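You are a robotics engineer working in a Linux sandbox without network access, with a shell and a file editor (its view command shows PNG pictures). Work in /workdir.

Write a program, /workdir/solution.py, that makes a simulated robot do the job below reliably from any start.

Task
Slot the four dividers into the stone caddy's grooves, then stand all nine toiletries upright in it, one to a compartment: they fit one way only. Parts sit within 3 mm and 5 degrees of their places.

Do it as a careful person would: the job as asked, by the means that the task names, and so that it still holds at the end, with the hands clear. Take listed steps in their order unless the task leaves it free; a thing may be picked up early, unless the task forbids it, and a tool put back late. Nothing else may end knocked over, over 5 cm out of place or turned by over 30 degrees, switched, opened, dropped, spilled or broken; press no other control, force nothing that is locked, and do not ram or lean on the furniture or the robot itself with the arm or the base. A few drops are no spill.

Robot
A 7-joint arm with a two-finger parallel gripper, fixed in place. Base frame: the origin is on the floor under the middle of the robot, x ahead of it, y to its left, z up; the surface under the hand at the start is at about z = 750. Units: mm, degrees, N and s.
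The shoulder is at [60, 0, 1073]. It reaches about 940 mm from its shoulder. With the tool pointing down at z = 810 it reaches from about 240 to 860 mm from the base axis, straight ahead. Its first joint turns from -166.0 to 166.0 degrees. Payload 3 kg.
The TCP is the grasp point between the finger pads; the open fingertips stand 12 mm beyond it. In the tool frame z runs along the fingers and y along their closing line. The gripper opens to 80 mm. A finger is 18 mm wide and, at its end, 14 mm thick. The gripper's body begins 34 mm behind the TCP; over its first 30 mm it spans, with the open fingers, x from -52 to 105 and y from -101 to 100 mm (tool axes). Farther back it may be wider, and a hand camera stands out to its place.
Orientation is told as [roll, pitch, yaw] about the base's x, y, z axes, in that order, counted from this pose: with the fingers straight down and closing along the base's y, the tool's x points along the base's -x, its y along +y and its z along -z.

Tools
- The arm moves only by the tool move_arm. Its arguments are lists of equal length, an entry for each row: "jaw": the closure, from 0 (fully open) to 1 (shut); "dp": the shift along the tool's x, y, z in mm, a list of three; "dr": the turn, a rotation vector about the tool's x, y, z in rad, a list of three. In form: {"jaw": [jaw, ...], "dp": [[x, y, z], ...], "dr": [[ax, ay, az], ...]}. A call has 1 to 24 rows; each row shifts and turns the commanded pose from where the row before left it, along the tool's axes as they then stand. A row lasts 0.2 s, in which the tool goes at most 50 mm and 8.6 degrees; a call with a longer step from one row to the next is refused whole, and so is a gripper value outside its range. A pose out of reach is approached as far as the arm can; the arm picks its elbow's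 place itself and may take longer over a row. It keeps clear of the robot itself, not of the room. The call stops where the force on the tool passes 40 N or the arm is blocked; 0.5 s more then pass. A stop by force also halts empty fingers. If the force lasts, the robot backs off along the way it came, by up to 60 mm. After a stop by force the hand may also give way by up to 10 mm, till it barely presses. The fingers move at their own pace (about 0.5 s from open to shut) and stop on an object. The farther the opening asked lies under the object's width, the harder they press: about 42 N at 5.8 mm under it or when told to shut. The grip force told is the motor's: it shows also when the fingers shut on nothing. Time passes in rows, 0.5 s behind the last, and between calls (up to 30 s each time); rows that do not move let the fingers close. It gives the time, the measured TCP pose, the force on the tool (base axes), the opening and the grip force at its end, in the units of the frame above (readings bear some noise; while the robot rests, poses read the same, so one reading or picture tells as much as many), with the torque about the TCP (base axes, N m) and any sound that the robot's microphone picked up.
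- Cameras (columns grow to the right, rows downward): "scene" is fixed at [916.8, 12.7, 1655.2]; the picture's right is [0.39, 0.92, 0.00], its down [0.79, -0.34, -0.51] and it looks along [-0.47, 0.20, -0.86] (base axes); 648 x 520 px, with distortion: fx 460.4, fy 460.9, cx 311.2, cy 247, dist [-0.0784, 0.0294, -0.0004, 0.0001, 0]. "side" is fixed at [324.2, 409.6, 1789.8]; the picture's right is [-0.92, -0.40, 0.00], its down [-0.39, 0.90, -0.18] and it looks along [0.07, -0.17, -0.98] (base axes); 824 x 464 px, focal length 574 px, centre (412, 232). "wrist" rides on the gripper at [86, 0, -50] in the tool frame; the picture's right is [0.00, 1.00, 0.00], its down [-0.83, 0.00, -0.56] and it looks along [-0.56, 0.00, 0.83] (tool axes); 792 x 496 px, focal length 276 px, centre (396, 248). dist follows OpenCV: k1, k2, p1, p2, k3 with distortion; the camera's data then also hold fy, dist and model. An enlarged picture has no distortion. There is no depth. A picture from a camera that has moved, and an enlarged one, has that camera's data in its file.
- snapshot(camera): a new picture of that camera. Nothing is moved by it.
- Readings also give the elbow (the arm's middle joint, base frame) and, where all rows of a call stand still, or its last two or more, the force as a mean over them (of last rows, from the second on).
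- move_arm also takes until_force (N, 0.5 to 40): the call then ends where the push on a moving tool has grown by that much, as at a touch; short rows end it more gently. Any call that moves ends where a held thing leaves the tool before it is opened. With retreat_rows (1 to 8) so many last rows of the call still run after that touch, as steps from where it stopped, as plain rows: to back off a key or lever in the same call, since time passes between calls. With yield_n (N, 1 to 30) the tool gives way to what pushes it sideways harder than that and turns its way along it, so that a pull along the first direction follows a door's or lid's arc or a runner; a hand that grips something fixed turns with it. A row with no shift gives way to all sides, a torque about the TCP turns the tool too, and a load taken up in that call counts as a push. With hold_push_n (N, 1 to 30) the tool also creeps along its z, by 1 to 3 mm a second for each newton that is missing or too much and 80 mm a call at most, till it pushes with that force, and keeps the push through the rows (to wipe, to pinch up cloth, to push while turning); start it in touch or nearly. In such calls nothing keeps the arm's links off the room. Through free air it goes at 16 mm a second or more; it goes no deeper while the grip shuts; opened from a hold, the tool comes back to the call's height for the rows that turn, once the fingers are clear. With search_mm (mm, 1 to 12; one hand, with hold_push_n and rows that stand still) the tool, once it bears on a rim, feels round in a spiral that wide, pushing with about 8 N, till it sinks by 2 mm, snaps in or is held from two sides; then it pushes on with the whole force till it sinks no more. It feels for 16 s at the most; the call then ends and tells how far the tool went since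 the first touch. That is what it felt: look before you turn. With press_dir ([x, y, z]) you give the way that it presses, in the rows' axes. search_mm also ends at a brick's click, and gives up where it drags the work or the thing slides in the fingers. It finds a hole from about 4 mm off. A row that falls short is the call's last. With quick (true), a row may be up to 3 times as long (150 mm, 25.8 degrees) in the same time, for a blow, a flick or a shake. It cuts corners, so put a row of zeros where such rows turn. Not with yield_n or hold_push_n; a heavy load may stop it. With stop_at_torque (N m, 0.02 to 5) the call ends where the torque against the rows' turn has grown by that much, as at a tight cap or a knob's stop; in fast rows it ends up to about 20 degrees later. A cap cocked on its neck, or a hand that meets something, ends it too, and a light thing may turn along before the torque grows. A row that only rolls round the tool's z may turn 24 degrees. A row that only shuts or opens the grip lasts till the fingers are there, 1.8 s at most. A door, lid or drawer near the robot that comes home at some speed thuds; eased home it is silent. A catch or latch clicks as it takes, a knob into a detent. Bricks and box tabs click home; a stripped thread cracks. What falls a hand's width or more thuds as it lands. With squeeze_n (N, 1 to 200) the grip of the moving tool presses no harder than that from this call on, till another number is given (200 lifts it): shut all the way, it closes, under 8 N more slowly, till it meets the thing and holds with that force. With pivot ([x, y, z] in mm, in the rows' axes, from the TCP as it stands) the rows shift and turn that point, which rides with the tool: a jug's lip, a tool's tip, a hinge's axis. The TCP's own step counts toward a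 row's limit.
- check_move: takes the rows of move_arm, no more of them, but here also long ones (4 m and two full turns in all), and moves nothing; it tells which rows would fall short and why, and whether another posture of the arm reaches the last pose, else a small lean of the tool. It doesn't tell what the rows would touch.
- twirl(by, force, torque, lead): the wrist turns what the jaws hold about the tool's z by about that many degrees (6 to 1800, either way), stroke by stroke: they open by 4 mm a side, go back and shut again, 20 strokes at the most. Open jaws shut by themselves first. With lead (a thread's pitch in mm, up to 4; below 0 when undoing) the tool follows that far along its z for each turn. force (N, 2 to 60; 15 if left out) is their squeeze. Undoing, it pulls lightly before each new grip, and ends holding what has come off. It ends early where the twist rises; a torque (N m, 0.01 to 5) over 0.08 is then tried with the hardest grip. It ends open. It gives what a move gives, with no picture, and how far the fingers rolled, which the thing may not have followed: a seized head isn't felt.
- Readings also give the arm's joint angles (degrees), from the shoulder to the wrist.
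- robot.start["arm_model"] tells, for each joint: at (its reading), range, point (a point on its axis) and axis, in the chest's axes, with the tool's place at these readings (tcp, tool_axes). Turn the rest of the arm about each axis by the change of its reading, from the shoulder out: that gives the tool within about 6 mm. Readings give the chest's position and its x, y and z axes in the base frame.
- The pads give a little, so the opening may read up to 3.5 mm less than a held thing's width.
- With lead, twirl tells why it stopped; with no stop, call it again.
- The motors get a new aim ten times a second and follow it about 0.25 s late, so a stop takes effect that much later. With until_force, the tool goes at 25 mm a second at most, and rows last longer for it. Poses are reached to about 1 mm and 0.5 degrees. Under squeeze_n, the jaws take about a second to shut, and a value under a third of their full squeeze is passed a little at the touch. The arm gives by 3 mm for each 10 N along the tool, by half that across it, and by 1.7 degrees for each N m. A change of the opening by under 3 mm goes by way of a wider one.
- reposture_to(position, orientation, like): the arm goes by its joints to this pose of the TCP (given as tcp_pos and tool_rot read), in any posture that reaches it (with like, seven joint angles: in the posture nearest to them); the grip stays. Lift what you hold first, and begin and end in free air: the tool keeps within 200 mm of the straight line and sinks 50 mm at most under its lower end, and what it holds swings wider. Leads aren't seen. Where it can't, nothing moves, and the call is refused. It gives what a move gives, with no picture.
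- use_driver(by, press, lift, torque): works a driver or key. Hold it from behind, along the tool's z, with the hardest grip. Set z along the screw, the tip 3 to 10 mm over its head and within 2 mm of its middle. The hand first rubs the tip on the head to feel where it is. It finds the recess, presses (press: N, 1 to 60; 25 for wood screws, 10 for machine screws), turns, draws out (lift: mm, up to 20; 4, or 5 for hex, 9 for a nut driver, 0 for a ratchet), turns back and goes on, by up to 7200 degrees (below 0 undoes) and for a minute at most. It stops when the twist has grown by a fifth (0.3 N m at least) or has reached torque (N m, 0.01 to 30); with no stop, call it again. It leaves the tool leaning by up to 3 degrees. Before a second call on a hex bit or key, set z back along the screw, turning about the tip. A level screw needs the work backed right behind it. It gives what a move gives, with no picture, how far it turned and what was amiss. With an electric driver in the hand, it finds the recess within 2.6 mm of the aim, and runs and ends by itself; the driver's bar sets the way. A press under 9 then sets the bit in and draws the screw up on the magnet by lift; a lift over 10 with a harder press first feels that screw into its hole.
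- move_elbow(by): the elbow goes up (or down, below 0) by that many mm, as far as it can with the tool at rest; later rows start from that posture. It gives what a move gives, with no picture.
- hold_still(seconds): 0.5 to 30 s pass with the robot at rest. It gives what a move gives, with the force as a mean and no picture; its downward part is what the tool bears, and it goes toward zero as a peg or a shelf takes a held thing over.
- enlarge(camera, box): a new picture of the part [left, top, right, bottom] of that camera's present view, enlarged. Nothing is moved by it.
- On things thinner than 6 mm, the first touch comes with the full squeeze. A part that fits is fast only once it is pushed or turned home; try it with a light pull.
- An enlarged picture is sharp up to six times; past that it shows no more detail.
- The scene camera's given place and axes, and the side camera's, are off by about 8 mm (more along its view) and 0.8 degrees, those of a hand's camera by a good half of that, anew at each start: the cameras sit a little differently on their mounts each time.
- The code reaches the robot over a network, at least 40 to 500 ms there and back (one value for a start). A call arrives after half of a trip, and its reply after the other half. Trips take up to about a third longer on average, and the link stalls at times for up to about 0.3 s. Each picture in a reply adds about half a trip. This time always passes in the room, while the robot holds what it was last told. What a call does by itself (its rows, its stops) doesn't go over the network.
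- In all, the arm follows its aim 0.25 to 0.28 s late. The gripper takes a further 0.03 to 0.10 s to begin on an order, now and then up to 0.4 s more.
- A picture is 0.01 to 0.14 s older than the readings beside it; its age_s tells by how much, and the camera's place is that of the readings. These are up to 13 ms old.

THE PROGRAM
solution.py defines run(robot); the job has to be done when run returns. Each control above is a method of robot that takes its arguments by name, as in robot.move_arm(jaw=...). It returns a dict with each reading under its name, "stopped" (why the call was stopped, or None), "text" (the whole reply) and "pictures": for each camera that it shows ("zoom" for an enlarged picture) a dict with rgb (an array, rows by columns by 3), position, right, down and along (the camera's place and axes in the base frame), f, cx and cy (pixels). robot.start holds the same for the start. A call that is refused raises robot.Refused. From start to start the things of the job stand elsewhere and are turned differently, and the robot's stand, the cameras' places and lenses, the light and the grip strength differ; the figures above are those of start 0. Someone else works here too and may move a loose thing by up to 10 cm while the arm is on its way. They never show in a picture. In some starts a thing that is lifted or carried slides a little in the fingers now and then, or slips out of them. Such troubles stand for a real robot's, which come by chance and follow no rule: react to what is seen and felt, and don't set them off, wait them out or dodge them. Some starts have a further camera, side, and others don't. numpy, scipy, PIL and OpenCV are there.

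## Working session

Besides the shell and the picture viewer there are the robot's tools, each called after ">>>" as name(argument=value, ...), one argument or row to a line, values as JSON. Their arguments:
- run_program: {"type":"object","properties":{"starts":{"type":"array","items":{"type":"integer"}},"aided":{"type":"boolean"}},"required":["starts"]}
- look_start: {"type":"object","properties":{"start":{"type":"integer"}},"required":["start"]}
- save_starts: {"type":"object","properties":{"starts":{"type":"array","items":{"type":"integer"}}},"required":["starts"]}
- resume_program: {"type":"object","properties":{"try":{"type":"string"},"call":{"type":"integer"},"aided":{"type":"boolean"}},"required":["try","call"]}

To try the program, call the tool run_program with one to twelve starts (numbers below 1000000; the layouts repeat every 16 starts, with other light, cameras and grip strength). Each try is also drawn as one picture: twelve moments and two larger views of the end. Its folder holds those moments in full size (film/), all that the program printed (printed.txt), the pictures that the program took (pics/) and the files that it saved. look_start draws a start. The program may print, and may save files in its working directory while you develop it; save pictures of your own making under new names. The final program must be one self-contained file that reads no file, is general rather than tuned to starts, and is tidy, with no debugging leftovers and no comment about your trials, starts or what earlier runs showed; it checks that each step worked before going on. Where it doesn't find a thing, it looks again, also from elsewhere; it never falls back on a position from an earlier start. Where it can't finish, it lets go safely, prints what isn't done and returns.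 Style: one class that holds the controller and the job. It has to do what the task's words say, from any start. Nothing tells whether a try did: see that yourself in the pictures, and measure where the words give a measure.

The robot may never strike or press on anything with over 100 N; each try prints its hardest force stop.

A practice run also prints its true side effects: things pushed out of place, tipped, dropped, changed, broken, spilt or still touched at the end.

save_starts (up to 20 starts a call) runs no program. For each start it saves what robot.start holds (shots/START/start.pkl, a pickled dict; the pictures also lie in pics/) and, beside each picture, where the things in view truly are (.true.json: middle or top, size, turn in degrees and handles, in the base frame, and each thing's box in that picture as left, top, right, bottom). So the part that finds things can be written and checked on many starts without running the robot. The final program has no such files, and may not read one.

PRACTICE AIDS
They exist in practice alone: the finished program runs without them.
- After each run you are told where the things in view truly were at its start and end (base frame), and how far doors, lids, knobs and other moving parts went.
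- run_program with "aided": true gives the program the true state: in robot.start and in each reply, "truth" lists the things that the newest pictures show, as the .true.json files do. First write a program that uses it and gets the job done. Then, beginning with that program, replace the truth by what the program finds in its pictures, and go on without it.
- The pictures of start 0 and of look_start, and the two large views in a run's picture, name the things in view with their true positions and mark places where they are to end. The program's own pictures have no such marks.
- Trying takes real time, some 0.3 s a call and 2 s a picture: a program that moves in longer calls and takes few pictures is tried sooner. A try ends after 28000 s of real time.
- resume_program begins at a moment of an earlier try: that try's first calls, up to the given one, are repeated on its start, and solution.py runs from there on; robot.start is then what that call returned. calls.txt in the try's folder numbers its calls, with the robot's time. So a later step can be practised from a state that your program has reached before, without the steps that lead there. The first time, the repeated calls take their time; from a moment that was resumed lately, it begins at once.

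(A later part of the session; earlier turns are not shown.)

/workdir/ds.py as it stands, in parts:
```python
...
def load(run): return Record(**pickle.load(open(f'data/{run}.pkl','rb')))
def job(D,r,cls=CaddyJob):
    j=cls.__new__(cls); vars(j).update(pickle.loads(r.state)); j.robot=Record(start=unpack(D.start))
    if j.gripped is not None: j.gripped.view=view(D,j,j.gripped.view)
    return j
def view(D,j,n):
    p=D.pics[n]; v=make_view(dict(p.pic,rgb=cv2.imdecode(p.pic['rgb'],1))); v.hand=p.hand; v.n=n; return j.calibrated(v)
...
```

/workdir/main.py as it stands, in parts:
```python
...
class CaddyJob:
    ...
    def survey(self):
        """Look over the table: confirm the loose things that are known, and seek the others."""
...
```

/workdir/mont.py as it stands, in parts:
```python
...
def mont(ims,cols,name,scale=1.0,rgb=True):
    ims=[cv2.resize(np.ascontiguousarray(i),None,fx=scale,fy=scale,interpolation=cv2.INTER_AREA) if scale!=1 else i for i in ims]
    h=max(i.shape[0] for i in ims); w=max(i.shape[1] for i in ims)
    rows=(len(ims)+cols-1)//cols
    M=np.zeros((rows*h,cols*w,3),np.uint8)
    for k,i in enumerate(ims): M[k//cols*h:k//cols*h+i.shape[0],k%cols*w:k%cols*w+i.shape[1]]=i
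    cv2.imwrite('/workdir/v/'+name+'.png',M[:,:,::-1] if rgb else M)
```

```bash
cd /workdir; cat src/e_job.py; cat dev_tail.py; cat harvest.py ds.py mont.py show.py rec.py
```

```text
    # ------------------------------------------------------------ handling

    def pick_up(self, move):
        """Take hold of a thing.  Returns False if a last look shows that something has changed."""
        thing = move.thing
        self.set_opening(FULL_OPENING)
        self.travel(thing.pose @ move.approach)
        if not self.review(thing):
            return False
        tool = thing.pose @ move.approach
        way_out = -pointing_down(tool[:3, 1])[:3, 2]
        clear = shift(way_out * (((apply(thing.pose, thing.skin) - tool[:3, 3]) @ way_out).max() + 20))
        self.set_opening(move.opening)
        self.follow([raised(clear @ tool, max(self.aim[2, 3] - (clear @ tool)[2, 3], 0))])
        for goal in (clear @ tool, shift(6 * way_out) @ tool):
            if not self.follow([goal], 15, until_force=6):
                raise RuntimeError(f"the hand met something on its way down to the {thing.name}")
        self.trim, idle = np.zeros(3), None
        for distance in (4.2, 2.8, 1.4, 0):
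            self.creep(shift(distance * way_out) @ tool)
            idle = self.wrench if idle is None else idle
            if (self.wrench - idle)[2] > 2:
                break
        self.set_opening(0)
        square_on = np.allclose(move.approach @ move.hold, np.eye(4), atol=0.01)
        if self.width < DIVIDER_THICKNESS / 2 or square_on and abs(self.width - move.width + 1) > 3:
            raise RuntimeError(f"the fingers didn't close on the {thing.name}")
        self.held = thing
        self.note_hold(move.hold, square_on)
        return True

    def lower(self, target):
        """Lower the held thing in short steps, giving way where it rubs, and stepping aside where
        it catches.  Tells if it has come to stand."""
        thing, aside = self.held, np.zeros(3)
        entry = RIM - FLOOR if self.ground(apply(target, thing.middle)) > self.caddy[2, 3] else 0

        def tool_at(height):
            return shift(aside + height * UP) @ target @ inv(self.hold)

        self.follow([tool_at(max(self.aim[2, 3] - tool_at(0)[2, 3], entry + 13))])
        if not self.follow([tool_at(entry + 12)], 10, until_force=6):
            return False
        self.trim, idle, hops = np.zeros(3), [], 0
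        for height in (entry + 9.5, entry + 7, entry + 4.5):
            self.creep(tool_at(height))
            idle.append(self.wrench)
        while hops < 9:
            height -= 3 if 4.5 < height < entry - 5 else 1.4
            self.creep(tool_at(height))
            force, torque = np.split(self.wrench - np.median(idle, 0), 2)
            sideways, points = force * (1, 1, 0), apply(thing.pose, thing.skin)
            foot = np.r_[points[:, :2].mean(0), points[:, 2].min()]
            tipping = np.cross(UP, torque - np.cross(foot - self.tool[:3, 3], force) / 1000)
            self.trim += 0.15 * sideways
            aside += 0.08 * sideways * (norm(sideways) > 0.8)
            left = thing.pose[2, 3] - target[2, 3]
            if force[2] < 2.2 + 0.3 * hops + 0.8 * norm(sideways) and norm(tipping) < 0.15:
                if height < -9:
                    return True
                continue
            centred = not thing.round or norm((thing.pose - target)[:2, 3]) < 1.6
            if not entry or (left < 2.5 and centred) or (left < 9 and hops > 3):
                return True
            hops += 1
            if left > 2.5:
                aside -= 0.7 * unit(tipping) * ramp(norm(tipping), 0.02, 0.07)
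            if left > entry - 4 and hops > 2:
                aside += apply(turn("z", 137 * hops), (0.35 * hops, 0, 0))
            height = left + 2.5
            self.creep(tool_at(height))
        return False

    def set_down(self, move):
        """Carry the held thing to its target and let go of it there."""
        thing, failures = self.held, 0
        for _ in range(6):
            self.travel(move.target @ inv(self.hold))
            self.check_hold()
            slide = self.hold @ inv(move.hold)
            if norm(slide[:3, 3]) > 4 or norm(turn_of(slide)) > 4:
                move = self.plan(thing, self.present_grip(move.exact))
                if move is None or move.blockers:
                    raise RuntimeError(f"the {thing.name} has shifted too far in the fingers")
            elif self.lower(move.target):
                self.let_go(move.target)
                return
            elif (failures := failures + 1) == 2:
                break
        raise RuntimeError(f"the {thing.name} doesn't go into its place")

    def let_go(self, target):
        """Open the fingers a little, rise, and see where the thing has come to rest."""
        thing, self.held = self.held, None
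        thing.pose = target
        cost = self.crowding(self.tool, self.width + 2 * RELEASE_SLACK, self.obstacles(thing))[0]
        self.set_opening(self.width + 0.7 + RELEASE_SLACK * (2 if cost < 4 else 1))
        self.rise()
        self.set_opening(FULL_OPENING)
        merit, thing.pose = self.refit(thing, [self.picture(apply(target, thing.skin))], 3)
        if merit < 0.25 or any(self.levelled(thing, pose) is None for pose in (target, thing.pose)):
            thing.pose, thing.lost_at = None, target
            self.study_closely(thing, target)
        for other in self.things:
            other.doubted = False

    def put_aside(self):
        """Put what is held down at a spare spot."""
        self.rise()
        self.check_hold()
        move = self.plan(self.held, self.present_grip(False))
        if move is not None and not move.blockers:
            self.set_down(move)

    def put_down_here(self):
        lowest = apply(self.held.pose, self.held.skin)[:, 2].min()
        self.follow([raised(self.aim, TABLE_Z - lowest - 5)], 5, until_force=4)
        self.let_go(self.held.pose)

    def withdraw(self):
        self.set_opening(max(self.width + RELEASE_SLACK, FULL_OPENING * (1 - self.jaw)))
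        self.rise()

    def recover(self):
        """After a setback: put down what is held, and get the hand clear."""
        for remedy in (self.put_aside, self.put_down_here, self.withdraw, self.withdraw):
            try:
                if (self.held is None) == (remedy == self.withdraw):
                    remedy()
            except (RuntimeError, self.robot.Refused) as setback:
                print(f"Setback: {setback}.")

    # ------------------------------------------------------------ the job

    def advance(self, thing):
        """Make one move toward putting a thing in its place.  Tells if there was one to make."""
        if not thing.way_known and thing.notches:
            self.study_closely(thing, thing.pose)
        elif not thing.way_known and self.levelled(thing, thing.pose) is not None:
            self.study_label(thing)
        move = self.next_move(thing)
        if move is None:
            print(f"There is no way to move the {thing.name}.")
        elif self.pick_up(move):
            self.set_down(move)
        return move is not None

    def put_away(self, thing):
        """Work on a thing till it is seen in its place.  Tells if it got there."""
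        unsure, lost = False, 0
        for _ in range(18):
            try:
                if unsure or len(self.missing()) > lost:
                    self.survey()
                    unsure, lost = False, len(self.missing())
                if thing.pose is None or self.seated(thing) or not self.advance(thing):
                    break
            except (RuntimeError, self.robot.Refused) as setback:
                print(f"Setback: {setback}.")
                self.recover()
                unsure = True
        return self.seated(thing)

    def run(self):
        if not self.find_caddy():
            print("Not done: the caddy wasn't found.")
            return
        for _ in range(3):
            if all(self.put_away(thing) for thing in self.dividers):
                for thing in self.toiletries:
                    self.put_away(thing)
            if all(self.seated(thing) for thing in self.things):
                print("Done: four dividers and nine toiletries are in the caddy.")
                return
        print("Not in the caddy:", ", ".join(t.name for t in self.things if not self.seated(t)))


def run(robot):
    CaddyJob(robot).run()


# ================= development only =================
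import sys, pickle, time, os, traceback
np.set_printoptions(precision=1, suppress=True, linewidth=200)
def pack(o):
    o = dict(o)
    if 'pictures' in o:
        o['pictures'] = {k: dict(p, rgb=cv2.imencode('.png', np.asarray(p['rgb']))[1]) for k, p in o['pictures'].items()}
    return o
def unpack(o):
    o = dict(o)
    if 'pictures' in o:
        o['pictures'] = {k: dict(p, rgb=cv2.imdecode(p['rgb'], 1)) for k, p in o['pictures'].items()}
    return o
class Proxy:
    def __init__(s, robot, replay=None, upto=0):
        s.robot = robot; s.n = 0; s.pics = 0; s.truth = None; s.old = []; s.t = 0; s.upto = upto
        if replay:
            with open(replay, 'rb') as f:
                while True:
                    try: s.old.append(pickle.load(f))
                    except Exception: break
        s.start = unpack(s.old[0][2]) if replay else robot.start
        s.Refused = robot.Refused if robot else ValueError
        s.f = open('rec.pkl', 'wb') if robot else None
        s.save('start', {}, s.start)
    def save(s, name, k, o):
        if s.f: pickle.dump((name, k, pack(o)), s.f); s.f.flush()
    def __getattr__(s, name):
        def call(**k):
            s.n += 1
            if s.n <= s.upto:
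                if s.n >= len(s.old) or s.old[s.n][0] != name: raise SystemExit('replay diverged at %d %s' % (s.n, name))
                o = unpack(s.old[s.n][2])
            else: o = getattr(s.robot, name)(**k)
            s.save(name, k, o); s.t = o.get('time', s.t)
            if s.robot and s.t > CFG.get('limit', 2400): raise SystemExit('dev time limit')
            if o.get('pictures'): s.pics += 1; s.truth = o.get('truth', s.truth)
            if o.get('stopped'): print('   #%d STOP' % s.n, str(o['stopped']).replace('the force on the tool changed by as much as was asked','touch').split('; the comm')[0][:150], 'F', o.get('force'), 'w', o.get('width'))
            if 'sound' in o and o['sound']: print('   #%d SOUND' % s.n, o['sound'])
            return o
        return call
class Slipper:
    """development: lets the held thing go in the middle of a carrying move"""
    def __init__(s, p): s.p = p; s.at = None
    def __getattr__(s, name): return getattr(s.p, name)
    def move_arm(s, **k):
        n = len(k['jaw'])
        if s.at is None or len(k) > 3 or k['jaw'][0] < 1: return s.p.move_arm(**k)
        if s.at >= n: s.at -= n; return s.p.move_arm(**k)
        i, s.at = s.at, None; z = [[0, 0, 0]]; j = max(0, 1 - (s.job.width + 8) / 80); m = min(i + 2, 24)
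        s.p.move_arm(jaw=([1.0] * i + [j] * 2)[:m], dp=(k['dp'] + z)[:m], dr=(k['dr'] + z)[:m])
        o = dict(s.p.move_arm(jaw=[1.0] * 2, dp=z * 2, dr=z * 2)); print('   INJECTED SLIP at row', i, 'w', o['width'])
        o['stopped'] = 'injected'; return o
class Dev(CaddyJob):
    cfg = {}
    def loc(s, th, pose=None):
        pose = th.pose if pose is None else pose
        if pose is None: return 'None'
        m = apply(pose, th.middle); l = inv(s.caddy) @ pose
        txt = '%s tilt %.1f yaw %.1f' % (apply(l, th.middle * (abs(l[2, 2] - 1) > .01)), angle_between(pose[:3, 2], UP), bearing(l[:3, 0]))
        T = s.robot.truth; T = T['things'] if isinstance(T, dict) else T
        c = [t for t in T or [] if t['name'] == th.name]
        if c:
            t = min(c, key=lambda t: norm(m - t['centre'])); txt += ' ERR %s ttilt %s' % (m - t['centre'], t['tilt'])
        return txt
    def say(s, *a): print('#%d p%d t%.0f' % (s.robot.n, s.robot.pics, s.robot.t), *a, flush=True)
    def calibrate(s, S):
        r = super().calibrate(S); s.say('calib', len(S), '%.2f' % r, s.mount[:3, 3], s.caddy[:3, 3], '%.2f' % bearing(s.caddy[:3, 0])); return r
    def fit_caddy(s, *a):
        r = super().fit_caddy(*a); print('     caddy support %.2f' % r[1]); return r
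    def survey(s):
        if s.cfg.get('collect'): return s.collect()
        was = s.missing(); s.quiet = []; super().survey(); s.say('survey', ' '.join(s.quiet)); s.quiet = None
        for th in s.things:
            if th.pose is None or any(th is w for w in was): print('     ', th.name, s.loc(th), th.way_known)
    quiet = None
    def dump(s, kind, th, *a):
        if s.robot.f:
            V = lambda v: Record(**dict(vars(v), maps={}, rgb=cv2.imencode('.png', np.round(v.rgb * 64).astype(np.uint16))[1]))
            a = [[V(v) for v in x] if isinstance(x, list) else x for x in a]
            pickle.dump(({k: v for k, v in vars(s).items() if k not in ('robot', 'reply', 'gripped', 'rng')}, th, a, s.robot.truth), open('%s_%d.pkl' % (kind, s.robot.n), 'wb'))
    def find_toiletry(s, th, views, *a):
        m = super().find_toiletry(th, views, *a)
        if s.quiet is not None: s.quiet.append('F:%s=%.2f' % (th.name[:4], m[0]))
        return m
    def seek(s, th, views):
        s.dump('seek', th, views); t = time.process_time(); super().seek(th, views); s.say('  seek', th.name, s.loc(th), 'cpu %.0f' % (time.process_time() - t))
    def look_round(s, *a):
        v = super().look_round(*a); s.dump('close', s.studied[0], v, s.studied[1]); return v
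    def study_closely(s, th, guess):
        s.studied = th, guess; r = super().study_closely(th, guess); s.say('  closely', th.name, r, 'guess', s.loc(th, guess), '->', s.loc(th), th.way_known); return r
    def refit(s, th, views, radius):
        m, p = super().refit(th, views, radius)
        if s.quiet is not None: s.quiet.append('%s=%.2f' % (th.name[:4], m))
        elif radius > 3 or m < 0.4 or s.seated(th): s.say('  refit', th.name, '%.2f' % m, s.loc(th, p))
        return m, p
    def next_move(s, th, *a):
        if not a: s.dump('plan', th) if th.pose[2, 2] < .95 else None
        t = time.process_time(); m = super().next_move(th, *a); s.cpu = time.process_time() - t; return m
    def pick_up(s, m):
        a, b = m.thing.pose @ m.approach, m.target @ inv(m.hold)
        s.say('MOVE', m.thing.name, 'to', apply(inv(s.caddy), m.target[:3, 3]), 'up %.1f cost %.1f tilt %.0f/%.0f w %.0f/%.0f' % (m.target[2, 2], m.cost, angle_between(a[:3, 2], -UP), angle_between(b[:3, 2], -UP), m.width, m.opening), 'tcp', inv(m.hold)[:3, 3], 'cpu %.0f' % s.cpu)
        return super().pick_up(m)
    def note_hold(s, planned, resting):
        super().note_hold(planned, resting); d = s.hold @ inv(planned); e = s.gripped.seen @ inv(s.hold)
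        s.say('  grip %.2f' % s.gripped.merit, 'd', d[:3, 3], turn_of(d), 'seen', e[:3, 3], turn_of(e), 'w', s.width, 'F', s.wrench[:3], s.loc(s.held).split('yaw')[-1])
    def fit_thing(s, *a, **k):
        r = super().fit_thing(*a, **k); s.fits.append(r); return r
    fits = []
    def check_hold(s):
        s.fits = []; super().check_hold(); d = s.hold @ inv(s.gripped.hold); e = inv(s.tool) @ s.fits[0][1] @ inv(s.gripped.seen)
        s.say('  hold', ' '.join('%.2f' % f[0] for f in s.fits), 'local', e[:3, 3], turn_of(e), *(() if np.allclose(d, np.eye(4)) else ('SLID', d[:3, 3], turn_of(d))), s.loc(s.held).split('yaw')[-1])
    def creep(s, tool):
        super().creep(tool); s.steps.append((s.wrench, (tool - s.tool)[:3, 3], s.tool[2, 3]))
    steps = []
    def lower(s, t):
        s.steps = []; r = super().lower(t)
        if len(s.steps) > 3:
            W = np.array([x[0] for x in s.steps]); W -= np.median(W[:3], 0); z = np.array([x[2] for x in s.steps]); z = z - (t @ inv(s.hold))[2, 3]
            hops = [(round(z[i], 1), W[i, :3].round(1).tolist(), W[i, 3:].round(2).tolist()) for i in range(len(z) - 1) if z[i + 1] > z[i] + 0.6]
            s.say('  lower', r, 'steps', len(z), 'off', (inv(t) @ s.held.pose)[:3, 3], 'F', W[-1, :3], 'maxlat %.1f maxT %.2f' % (norm(W[:, :2], axis=1).max(), norm(W[:, 3:5], axis=1).max()), 'HOPS' if hops else '', str(hops).replace('np.float64', '') if hops else '')
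        else: s.say('  lower', r)
        return r
    def set_down(s, move):
        th = s.held; key = 'divider' if th.notches else 'toiletry'
        if s.cfg.get(key) and move.exact and move.target[2, 2] > .9 and s.injected.get(id(th), 0) < 1 and s.rng.random() < s.cfg[key]:
            s.injected[id(th)] = 1; s.inject = True
        super().set_down(move)
    inject = False; injected = {}
    def follow(s, poses, step=40.0, **g):
        if s.inject and s.held is not None and len(poses) and norm((poses[-1] - s.aim)[:2, 3]) > 20:
            s.inject = False; P = [s.aim] + list(poses)
            n = sum(int(np.ceil(max(norm((b - a)[:3, 3]) / step, norm(turn_of(inv(a) @ b)) / 8.3) - 1e-3)) for a, b in zip(P, P[1:]))
            s.robot.at = int(n * s.rng.random() ** s.cfg.get('late', 1))
        return super().follow(poses, step, **g)
    def run(s):
        if not s.cfg.get('collect'): return super().run()
        if not s.find_caddy(): print('Not found'); return
        s.survey()
    def collect(s):
        for forward, height in ((-160, 400), (20, 380), (-90, 270)): s.overview(forward, height)
        for u, v in ((-100, -164), (-100, -122), (100, -122), (100, -164)):
            guess = s.caddy @ shift(u, v, 0); middle = apply(guess, (0, 0, 15)); side = guess[:3, 1]
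            s.look_from(middle + 215 * UP + 105 * side, middle, bearing(side) - bearing(middle - s.shoulder), apply(guess, lattice((-105, 105), (-15, 15), (0, 30))))
    def study_label(s, th):
        super().study_label(th); s.say('label', th.name, th.way_known, s.loc(th))
def dev_job(p, cfg):
    r = Slipper(p); j = Dev(r); r.job = j; j.cfg = cfg; j.rng = np.random.default_rng([int(abs(sum(p.start['tcp_pos'])) * 10), cfg.get('seed', 0)]); print('cfg', cfg); return j
def run(robot):
    out = sys.stdout; sys.stdout = open('out.txt', 'w', buffering=1); t0 = time.time()
    resume = open('/workdir/resume.txt').read().split() if os.path.exists('/workdir/resume.txt') else None
    p = Proxy(robot, *((resume[0], int(resume[1])) if resume else ()))
    try: dev_job(p, CFG).run()
    except BaseException: traceback.print_exc(file=sys.stdout)
    print('calls', p.n, 'pics', p.pics, 'sim', p.t, 'real %.0f cpu %.0f' % (time.time() - t0, time.process_time()))
    sys.stdout.close(); sys.stdout = out
    L = open('out.txt').read().splitlines()
    print('\n'.join(l[:110] for l in L if l.startswith(('Setback', 'Done', 'Not ', 'There', 'calls', 'Trace', 'SystemExit', '   INJ')))[-500:])
"""replay a run with its own code and store the inputs of check_hold / survey / review / let_go"""
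import sys, importlib.util, pickle, copy, io, contextlib, numpy as np, cv2
from types import SimpleNamespace as Record
def harvest(run):
    spec=importlib.util.spec_from_file_location('m',f'runs/{run}/solution.py'); m=importlib.util.module_from_spec(spec); spec.loader.exec_module(m)
    p=m.Proxy(None,f'runs/{run}/rec.pkl',10**9); D=dict(hold=[],survey=[],pics={},review=[],letgo=[],close=[])
    def state(s):
        d={k:v for k,v in vars(s).items() if k not in ('robot','rng','fits','steps','studied','gripped','reply')}
        d['reply']={k:v for k,v in s.reply.items() if k!='pictures'}
        g=s.gripped
        d['gripped']=None if g is None else Record(**{k:(v.n if k=='view' else v) for k,v in vars(g).items()})
        return pickle.dumps(d)
    Old=m.Dev
    class H(Old):
        def picture(s,*a,**k):
            v=super().picture(*a,**k); v.n=p.n
            D['pics'][p.n]=Record(pic=list(p.old[p.n][2]['pictures'].values())[-1],hand=v.hand,tool=s.tool,width=s.width,truth=p.truth); return v
        def wrap(s,kind,f,*a):
            r=Record(n=p.n,state=state(s),thing=next((i for i,t in enumerate(s.things) if a and t is a[0]),None),args=a[1:] if kind!='letgo' else a); D[kind].append(r)
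            try: return f(*a)
            finally: r.pics=[n for n in D['pics'] if r.n<n<=p.n]
        def check_hold(s): return s.wrap('hold',super().check_hold)
        def survey(s): return s.wrap('survey',super().survey)
        def review(s,*a): return s.wrap('review',super().review,*a)
        def let_go(s,*a): return s.wrap('letgo',super().let_go,*a)
        def study_closely(s,*a): return s.wrap('close',super().study_closely,*a)
    m.Dev=H; out=io.StringIO()
    with contextlib.redirect_stdout(out):
        try: m.dev_job(p,m.CFG).run()
        except SystemExit as e: print(e)
    D['start']=p.old[0][2]
    print(run,out.getvalue().splitlines()[-1][:80],{k:len(v) for k,v in D.items()},flush=True)
    pickle.dump(D,open(f'data/{run}.pkl','wb'))
if __name__=='__main__':
    for r in sys.argv[1:]: harvest(r)
from solution import *
import pickle, mont, glob, sys, time
def load(run): return Record(**pickle.load(open(f'data/{run}.pkl','rb')))
def job(D,r,cls=CaddyJob):
    j=cls.__new__(cls); vars(j).update(pickle.loads(r.state)); j.robot=Record(start=unpack(D.start))
    if j.gripped is not None: j.gripped.view=view(D,j,j.gripped.view)
    return j
def view(D,j,n):
    p=D.pics[n]; v=make_view(dict(p.pic,rgb=cv2.imdecode(p.pic['rgb'],1))); v.hand=p.hand; v.n=n; return j.calibrated(v)
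def truth(D,n,th,pose=None):
    T=D.pics[n].truth; T=T['things'] if isinstance(T,dict) else T
    c=[t for t in T or [] if t['name']==th.name]; pose=th.pose if pose is None else pose
    if c: return min(c,key=lambda t:norm(apply(pose,th.middle)-t['centre'])) if pose is not None else c[0]
def draw(j,view,th,pose,col=(0,255,0),im=None):
    if im is None:
        im=view.rgb.astype(np.uint8).copy()
        if im.mean()<90: im[:]=(255*(im/255.)**0.7).astype(np.uint8)
    for part,pts,nr in visible_outlines(view,th,pose,1.5,j.screens(view,th)):
        for p in project(view,pts): cv2.circle(im,(int(p[0]*8),int(p[1]*8)),10,col,-1,cv2.LINE_AA,3)
    return im
import cv2,numpy as np
def mont(ims,cols,name,scale=1.0,rgb=True):
    ims=[cv2.resize(np.ascontiguousarray(i),None,fx=scale,fy=scale,interpolation=cv2.INTER_AREA) if scale!=1 else i for i in ims]
    h=max(i.shape[0] for i in ims); w=max(i.shape[1] for i in ims)
    rows=(len(ims)+cols-1)//cols
    M=np.zeros((rows*h,cols*w,3),np.uint8)
    for k,i in enumerate(ims): M[k//cols*h:k//cols*h+i.shape[0],k%cols*w:k%cols*w+i.shape[1]]=i
    cv2.imwrite('/workdir/v/'+name+'.png',M[:,:,::-1] if rgb else M)
from rec import *
def show(run,a,b):
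    L=load(run)
    for n in range(a,b):
        name,k,o=L[n]
        if 'tcp_pos' not in o:
            print(n,name,[ (t['name'],t['centre'],t.get('tilt')) for t in o.get('truth',[]) if len(sys.argv)>4 and sys.argv[4] in t['name']]); continue
        print(n,name[:4],'dp',np.round(np.sum(k.get('dp',[[0]*3]),0),1),len(k.get('dp',[])),k.get('until_force',''),o['tcp_pos'],o['tool_rot'],'F',o['force'],'T',o['ft_torque'],o['width'],o['grip_force'], str(o['stopped'])[:18])
if __name__=='__main__': show(sys.argv[1],int(sys.argv[2]),int(sys.argv[3]))
import pickle,numpy as np,cv2,mont,sys
from solution import *
def load(run):
    L=[]
    with open(f'/workdir/runs/{run}/rec.pkl','rb') as f:
        while True:
            try: L.append(pickle.load(f))
            except Exception: return L
def read(o):
    p=shift(o['tcp_pos']); p[:3,:3]=Rotation.from_euler('xyz',o['tool_rot'],degrees=True).as_matrix(); return p@DOWN
def pic(L,n): return list(unpack(L[n][2])['pictures'].values())[0]
def draw(j,view,th,pose,col=(0,255,0),im=None):
    im=view.rgb.astype(np.uint8).copy() if im is None else im
    if im.mean()<70: im[:]=(255*(im/255.)**0.7).astype(np.uint8)
    for part,pts,nr in visible_outlines(view,th,pose,1.5,j.screens(view,th)):
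        for p in project(view,pts): cv2.circle(im,(int(p[0]*8),int(p[1]*8)),6,col,-1,cv2.LINE_AA,3)
    return im
```

```bash
cd /workdir; ls runs | tr '\n' ' '; ls -la data; (time python harvest.py $(ls runs | grep ^014 | head -6) > /tmp/h1.txt 2>&1 &  python harvest.py $(ls runs | grep ^014 | tail -6) > /tmp/h2.txt 2>&1; wait); cat /tmp/h1.txt /tmp/h2.txt
```

```text
002_start1 003_start1 004_start1 005_start0 005_start6 005_start9 006_start0 007_start0 008_start1 008_start10 008_start2 008_start5 008_start7 009_start2 010_start10 011_start0 012_start10 012_start7 013_start1 013_start19 013_start2 013_start20 013_start24 013_start5 014_start32 014_start33 014_start34 014_start35 014_start36 014_start37 014_start38 014_start39 014_start40 014_start41 014_start42 014_start43 total 506680
drwxr-xr-x  2 agent agent      4096 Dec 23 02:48 .
drwxr-xr-x 10 agent agent      4096 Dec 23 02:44 ..
-rw-r--r--  1 agent agent 115529761 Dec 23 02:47 012_start7.pkl
-rw-r--r--  1 agent agent  59931355 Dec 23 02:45 013_start1.pkl
-rw-r--r--  1 agent agent  42120806 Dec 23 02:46 013_start19.pkl
-rw-r--r--  1 agent agent  71424750 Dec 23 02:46 013_start2.pkl
-rw-r--r--  1 agent agent  85088333 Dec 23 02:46 013_start20.pkl
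-rw-r--r--  1 agent agent  73448781 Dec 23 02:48 013_start24.pkl
-rw-r--r--  1 agent agent  71265654 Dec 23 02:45 013_start5.pkl
014_start32 #14 p7 t30 calib 7 0.17 [ 1.2 -3.4 -2.5] [569.  272.1 758.2] -44.93 {'hold': 0, 'survey': 1, 'pics': 20, 'review': 0, 'letgo': 0, 'close': 0, 'start': 16}
014_start33 #14 p7 t30 calib 7 0.17 [-4.2  2.8  3.4] [639.7 272.5 757.9] -45.03 {'hold': 0, 'survey': 1, 'pics': 20, 'review': 0, 'letgo': 0, 'close': 0, 'start': 16}
014_start34 #14 p7 t32 calib 7 0.18 [ 1.5  5.3 -5.4] [310.4 694.6 757.9] 0.01 {'hold': 0, 'survey': 1, 'pics': 20, 'review': 0, 'letgo': 0, 'close': 0, 'start': 16}
014_start35 #14 p7 t31 calib 7 0.19 [ 4.3 -1.   3.6] [604.8 307.5 758.4] -45.09 {'hold': 0, 'survey': 1, 'pics': 20, 'review': 0, 'letgo': 0, 'close': 0, 'start': 16}
014_start36 #14 p7 t31 calib 7 0.21 [-2.   3.8  4.1] [675.1 237.1 758.7] -44.91 {'hold': 0, 'survey': 1, 'pics': 20, 'review': 0, 'letgo': 0, 'close': 0, 'start': 16}
014_start37 #14 p7 t31 calib 7 0.17 [-1.8 -0.5  0.7] [674.8 237.3 758.1] -44.93 {'hold': 0, 'survey': 1, 'pics': 20, 'review': 0, 'letgo': 0, 'close': 0, 'start': 16}
014_start38 #14 p7 t32 calib 7 0.19 [ 1.8 -0.2  1.3] [604.8 236.5 758.1] -45.07 {'hold': 0, 'survey': 1, 'pics': 20, 'review': 0, 'letgo': 0, 'close': 0, 'start': 16}
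014_start39 #14 p7 t33 calib 7 0.24 [-0.8 -1.6 -6.5] [640.4 342.7 758.1] -44.87 {'hold': 0, 'survey': 1, 'pics': 20, 'review': 0, 'letgo': 0, 'close': 0, 'start': 16}
014_start40 #14 p7 t33 calib 7 0.25 [-2.5  1.9  9.3] [260.6 645.  758.1] 0.03 {'hold': 0, 'survey': 1, 'pics': 20, 'review': 0, 'letgo': 0, 'close': 0, 'start': 16}
014_start41 #14 p7 t33 calib 7 0.22 [ 2.1  3.2 -4. ] [604.6 307.9 758. ] -44.96 {'hold': 0, 'survey': 1, 'pics': 20, 'review': 0, 'letgo': 0, 'close': 0, 'start': 16}
014_start42 #14 p7 t33 calib 7 0.27 [-2.5  1.9  9.9] [745.8 377.8 757.7] -44.98 {'hold': 0, 'survey': 1, 'pics': 20, 'review': 0, 'letgo': 0, 'close': 0, 'start': 16}
014_start43 #14 p7 t33 calib 7 0.23 [-2.   1.7 -0.6] [639.7 271.3 758.1] -45.04 {'hold': 0, 'survey': 1, 'pics': 20, 'review': 0, 'letgo': 0, 'close': 0, 'start': 16}
real	0m49.348s
user	0m48.267s
sys	0m0.269s
```

```bash
cd /workdir; cat > t_a.py <<'E'
from ds import *
D=load('014_start32'); r=D.survey[0]; j=job(D,r); print(r.pics)
T=D.pics[r.pics[0]].truth
for t in (T['things'] if isinstance(T,dict) else T): print(t)
ims=[]
for run in range(32,44):
    D=load('014_start%d'%run); r=D.survey[0]; j=job(D,r); ims.append(view(D,j,r.pics[0]).rgb.astype(np.uint8)); print(run,j.stone)
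mont.mont(ims,3,'ov',0.8)
E
python t_a.py | cut -c1-260
```

```text
[16, 18, 20, 22, 24, 26, 28, 30, 32, 34, 36, 38, 40]
{'name': 'long divider', 'centre': [383.0, 227.0, 774.0], 'size': [155.0, 4.0, 30.0], 'yaw': -45.0, 'tilt': 0, 'foot_top_z': [759.0, 789.0]}
{'name': 'short divider', 'centre': [524.0, 86.0, 774.0], 'size': [139.0, 4.0, 30.0], 'yaw': 135.0, 'tilt': 180, 'foot_top_z': [759.0, 789.0]}
{'name': 'long divider', 'centre': [554.0, 115.0, 774.0], 'size': [155.0, 4.0, 30.0], 'yaw': 135.0, 'tilt': 0, 'foot_top_z': [759.0, 789.0]}
{'name': 'short divider', 'centre': [412.0, 257.0, 774.0], 'size': [139.0, 4.0, 30.0], 'yaw': -45.0, 'tilt': 180, 'foot_top_z': [759.0, 789.0]}
{'name': 'cold cream jar', 'centre': [797.0, 97.0, 784.0], 'size': [51.0, 51.0, 50.0], 'yaw': -45.0, 'tilt': 0, 'foot_top_z': [759.0, 809.0]}
{'name': 'lip balm', 'centre': [268.0, 333.0, 791.0], 'size': [25.0, 25.0, 64.0], 'yaw': -24.0, 'tilt': 0, 'foot_top_z': [759.0, 823.0]}
{'name': 'soap carton', 'centre': [337.0, 346.0, 794.0], 'size': [29.0, 51.0, 70.0], 'yaw': 79.0, 'tilt': 0, 'foot_top_z': [759.0, 829.0]}
{'name': 'cotton bud box', 'centre': [661.0, 132.0, 799.0], 'size': [43.0, 51.0, 80.0], 'yaw': 130.0, 'tilt': 0, 'foot_top_z': [759.0, 839.0]}
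{'name': 'nail polish', 'centre': [722.0, 40.0, 799.0], 'size': [29.0, 37.0, 80.0], 'yaw': 134.0, 'tilt': 0, 'foot_top_z': [759.0, 839.0]}
{'name': 'scent bottle', 'centre': [382.0, 438.0, 804.0], 'size': [43.0, 25.0, 90.0], 'yaw': 110.0, 'tilt': 0, 'foot_top_z': [759.0, 849.0]}
{'name': 'rose water bottle', 'centre': [772.0, 173.0, 810.0], 'size': [57.0, 25.0, 102.0], 'yaw': -22.0, 'tilt': 0, 'foot_top_z': [759.0, 861.0]}
{'name': 'talc tin', 'centre': [495.0, 410.0, 816.0], 'size': [57.0, 37.0, 114.0], 'yaw': -40.0, 'tilt': 0, 'foot_top_z': [759.0, 873.0]}
{'name': 'hair oil bottle', 'centre': [297.0, 516.0, 810.0], 'size': [37.0, 37.0, 120.0], 'yaw': 166.0, 'tilt': 0, 'foot_top_z': [750.0, 870.0]}
{'name': 'stone caddy', 'centre': [569.0, 272.0, 779.0], 'size': [170.0, 154.0, 40.0], 'yaw': -45.0, 'tilt': 0, 'foot_top_z': [759.0, 799.0]}
{'name': 'black work board', 'centre': [534.0, 237.0, 760.0], 'size': [580.0, 280.0, 21.0], 'yaw': -45.0, 'tilt': 0, 'foot_top_z': [750.0, 771.0]}
32 [139.8 139.2 109.7]
33 [158.9 154.4 127.9]
34 [138.1 131.6  98.8]
35 [118.1 121.2  99.8]
36 [110.2 111.1  91.6]
37 [135.4 133.4 111.6]
38 [137.1 134.6 105.3]
39 [135.1 131.9 106. ]
40 [124.4 127.  100.3]
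41 [134.3 134.9 106.7]
42 [149.8 153.1 120.1]
43 [149.5 155.4 127.2]
```

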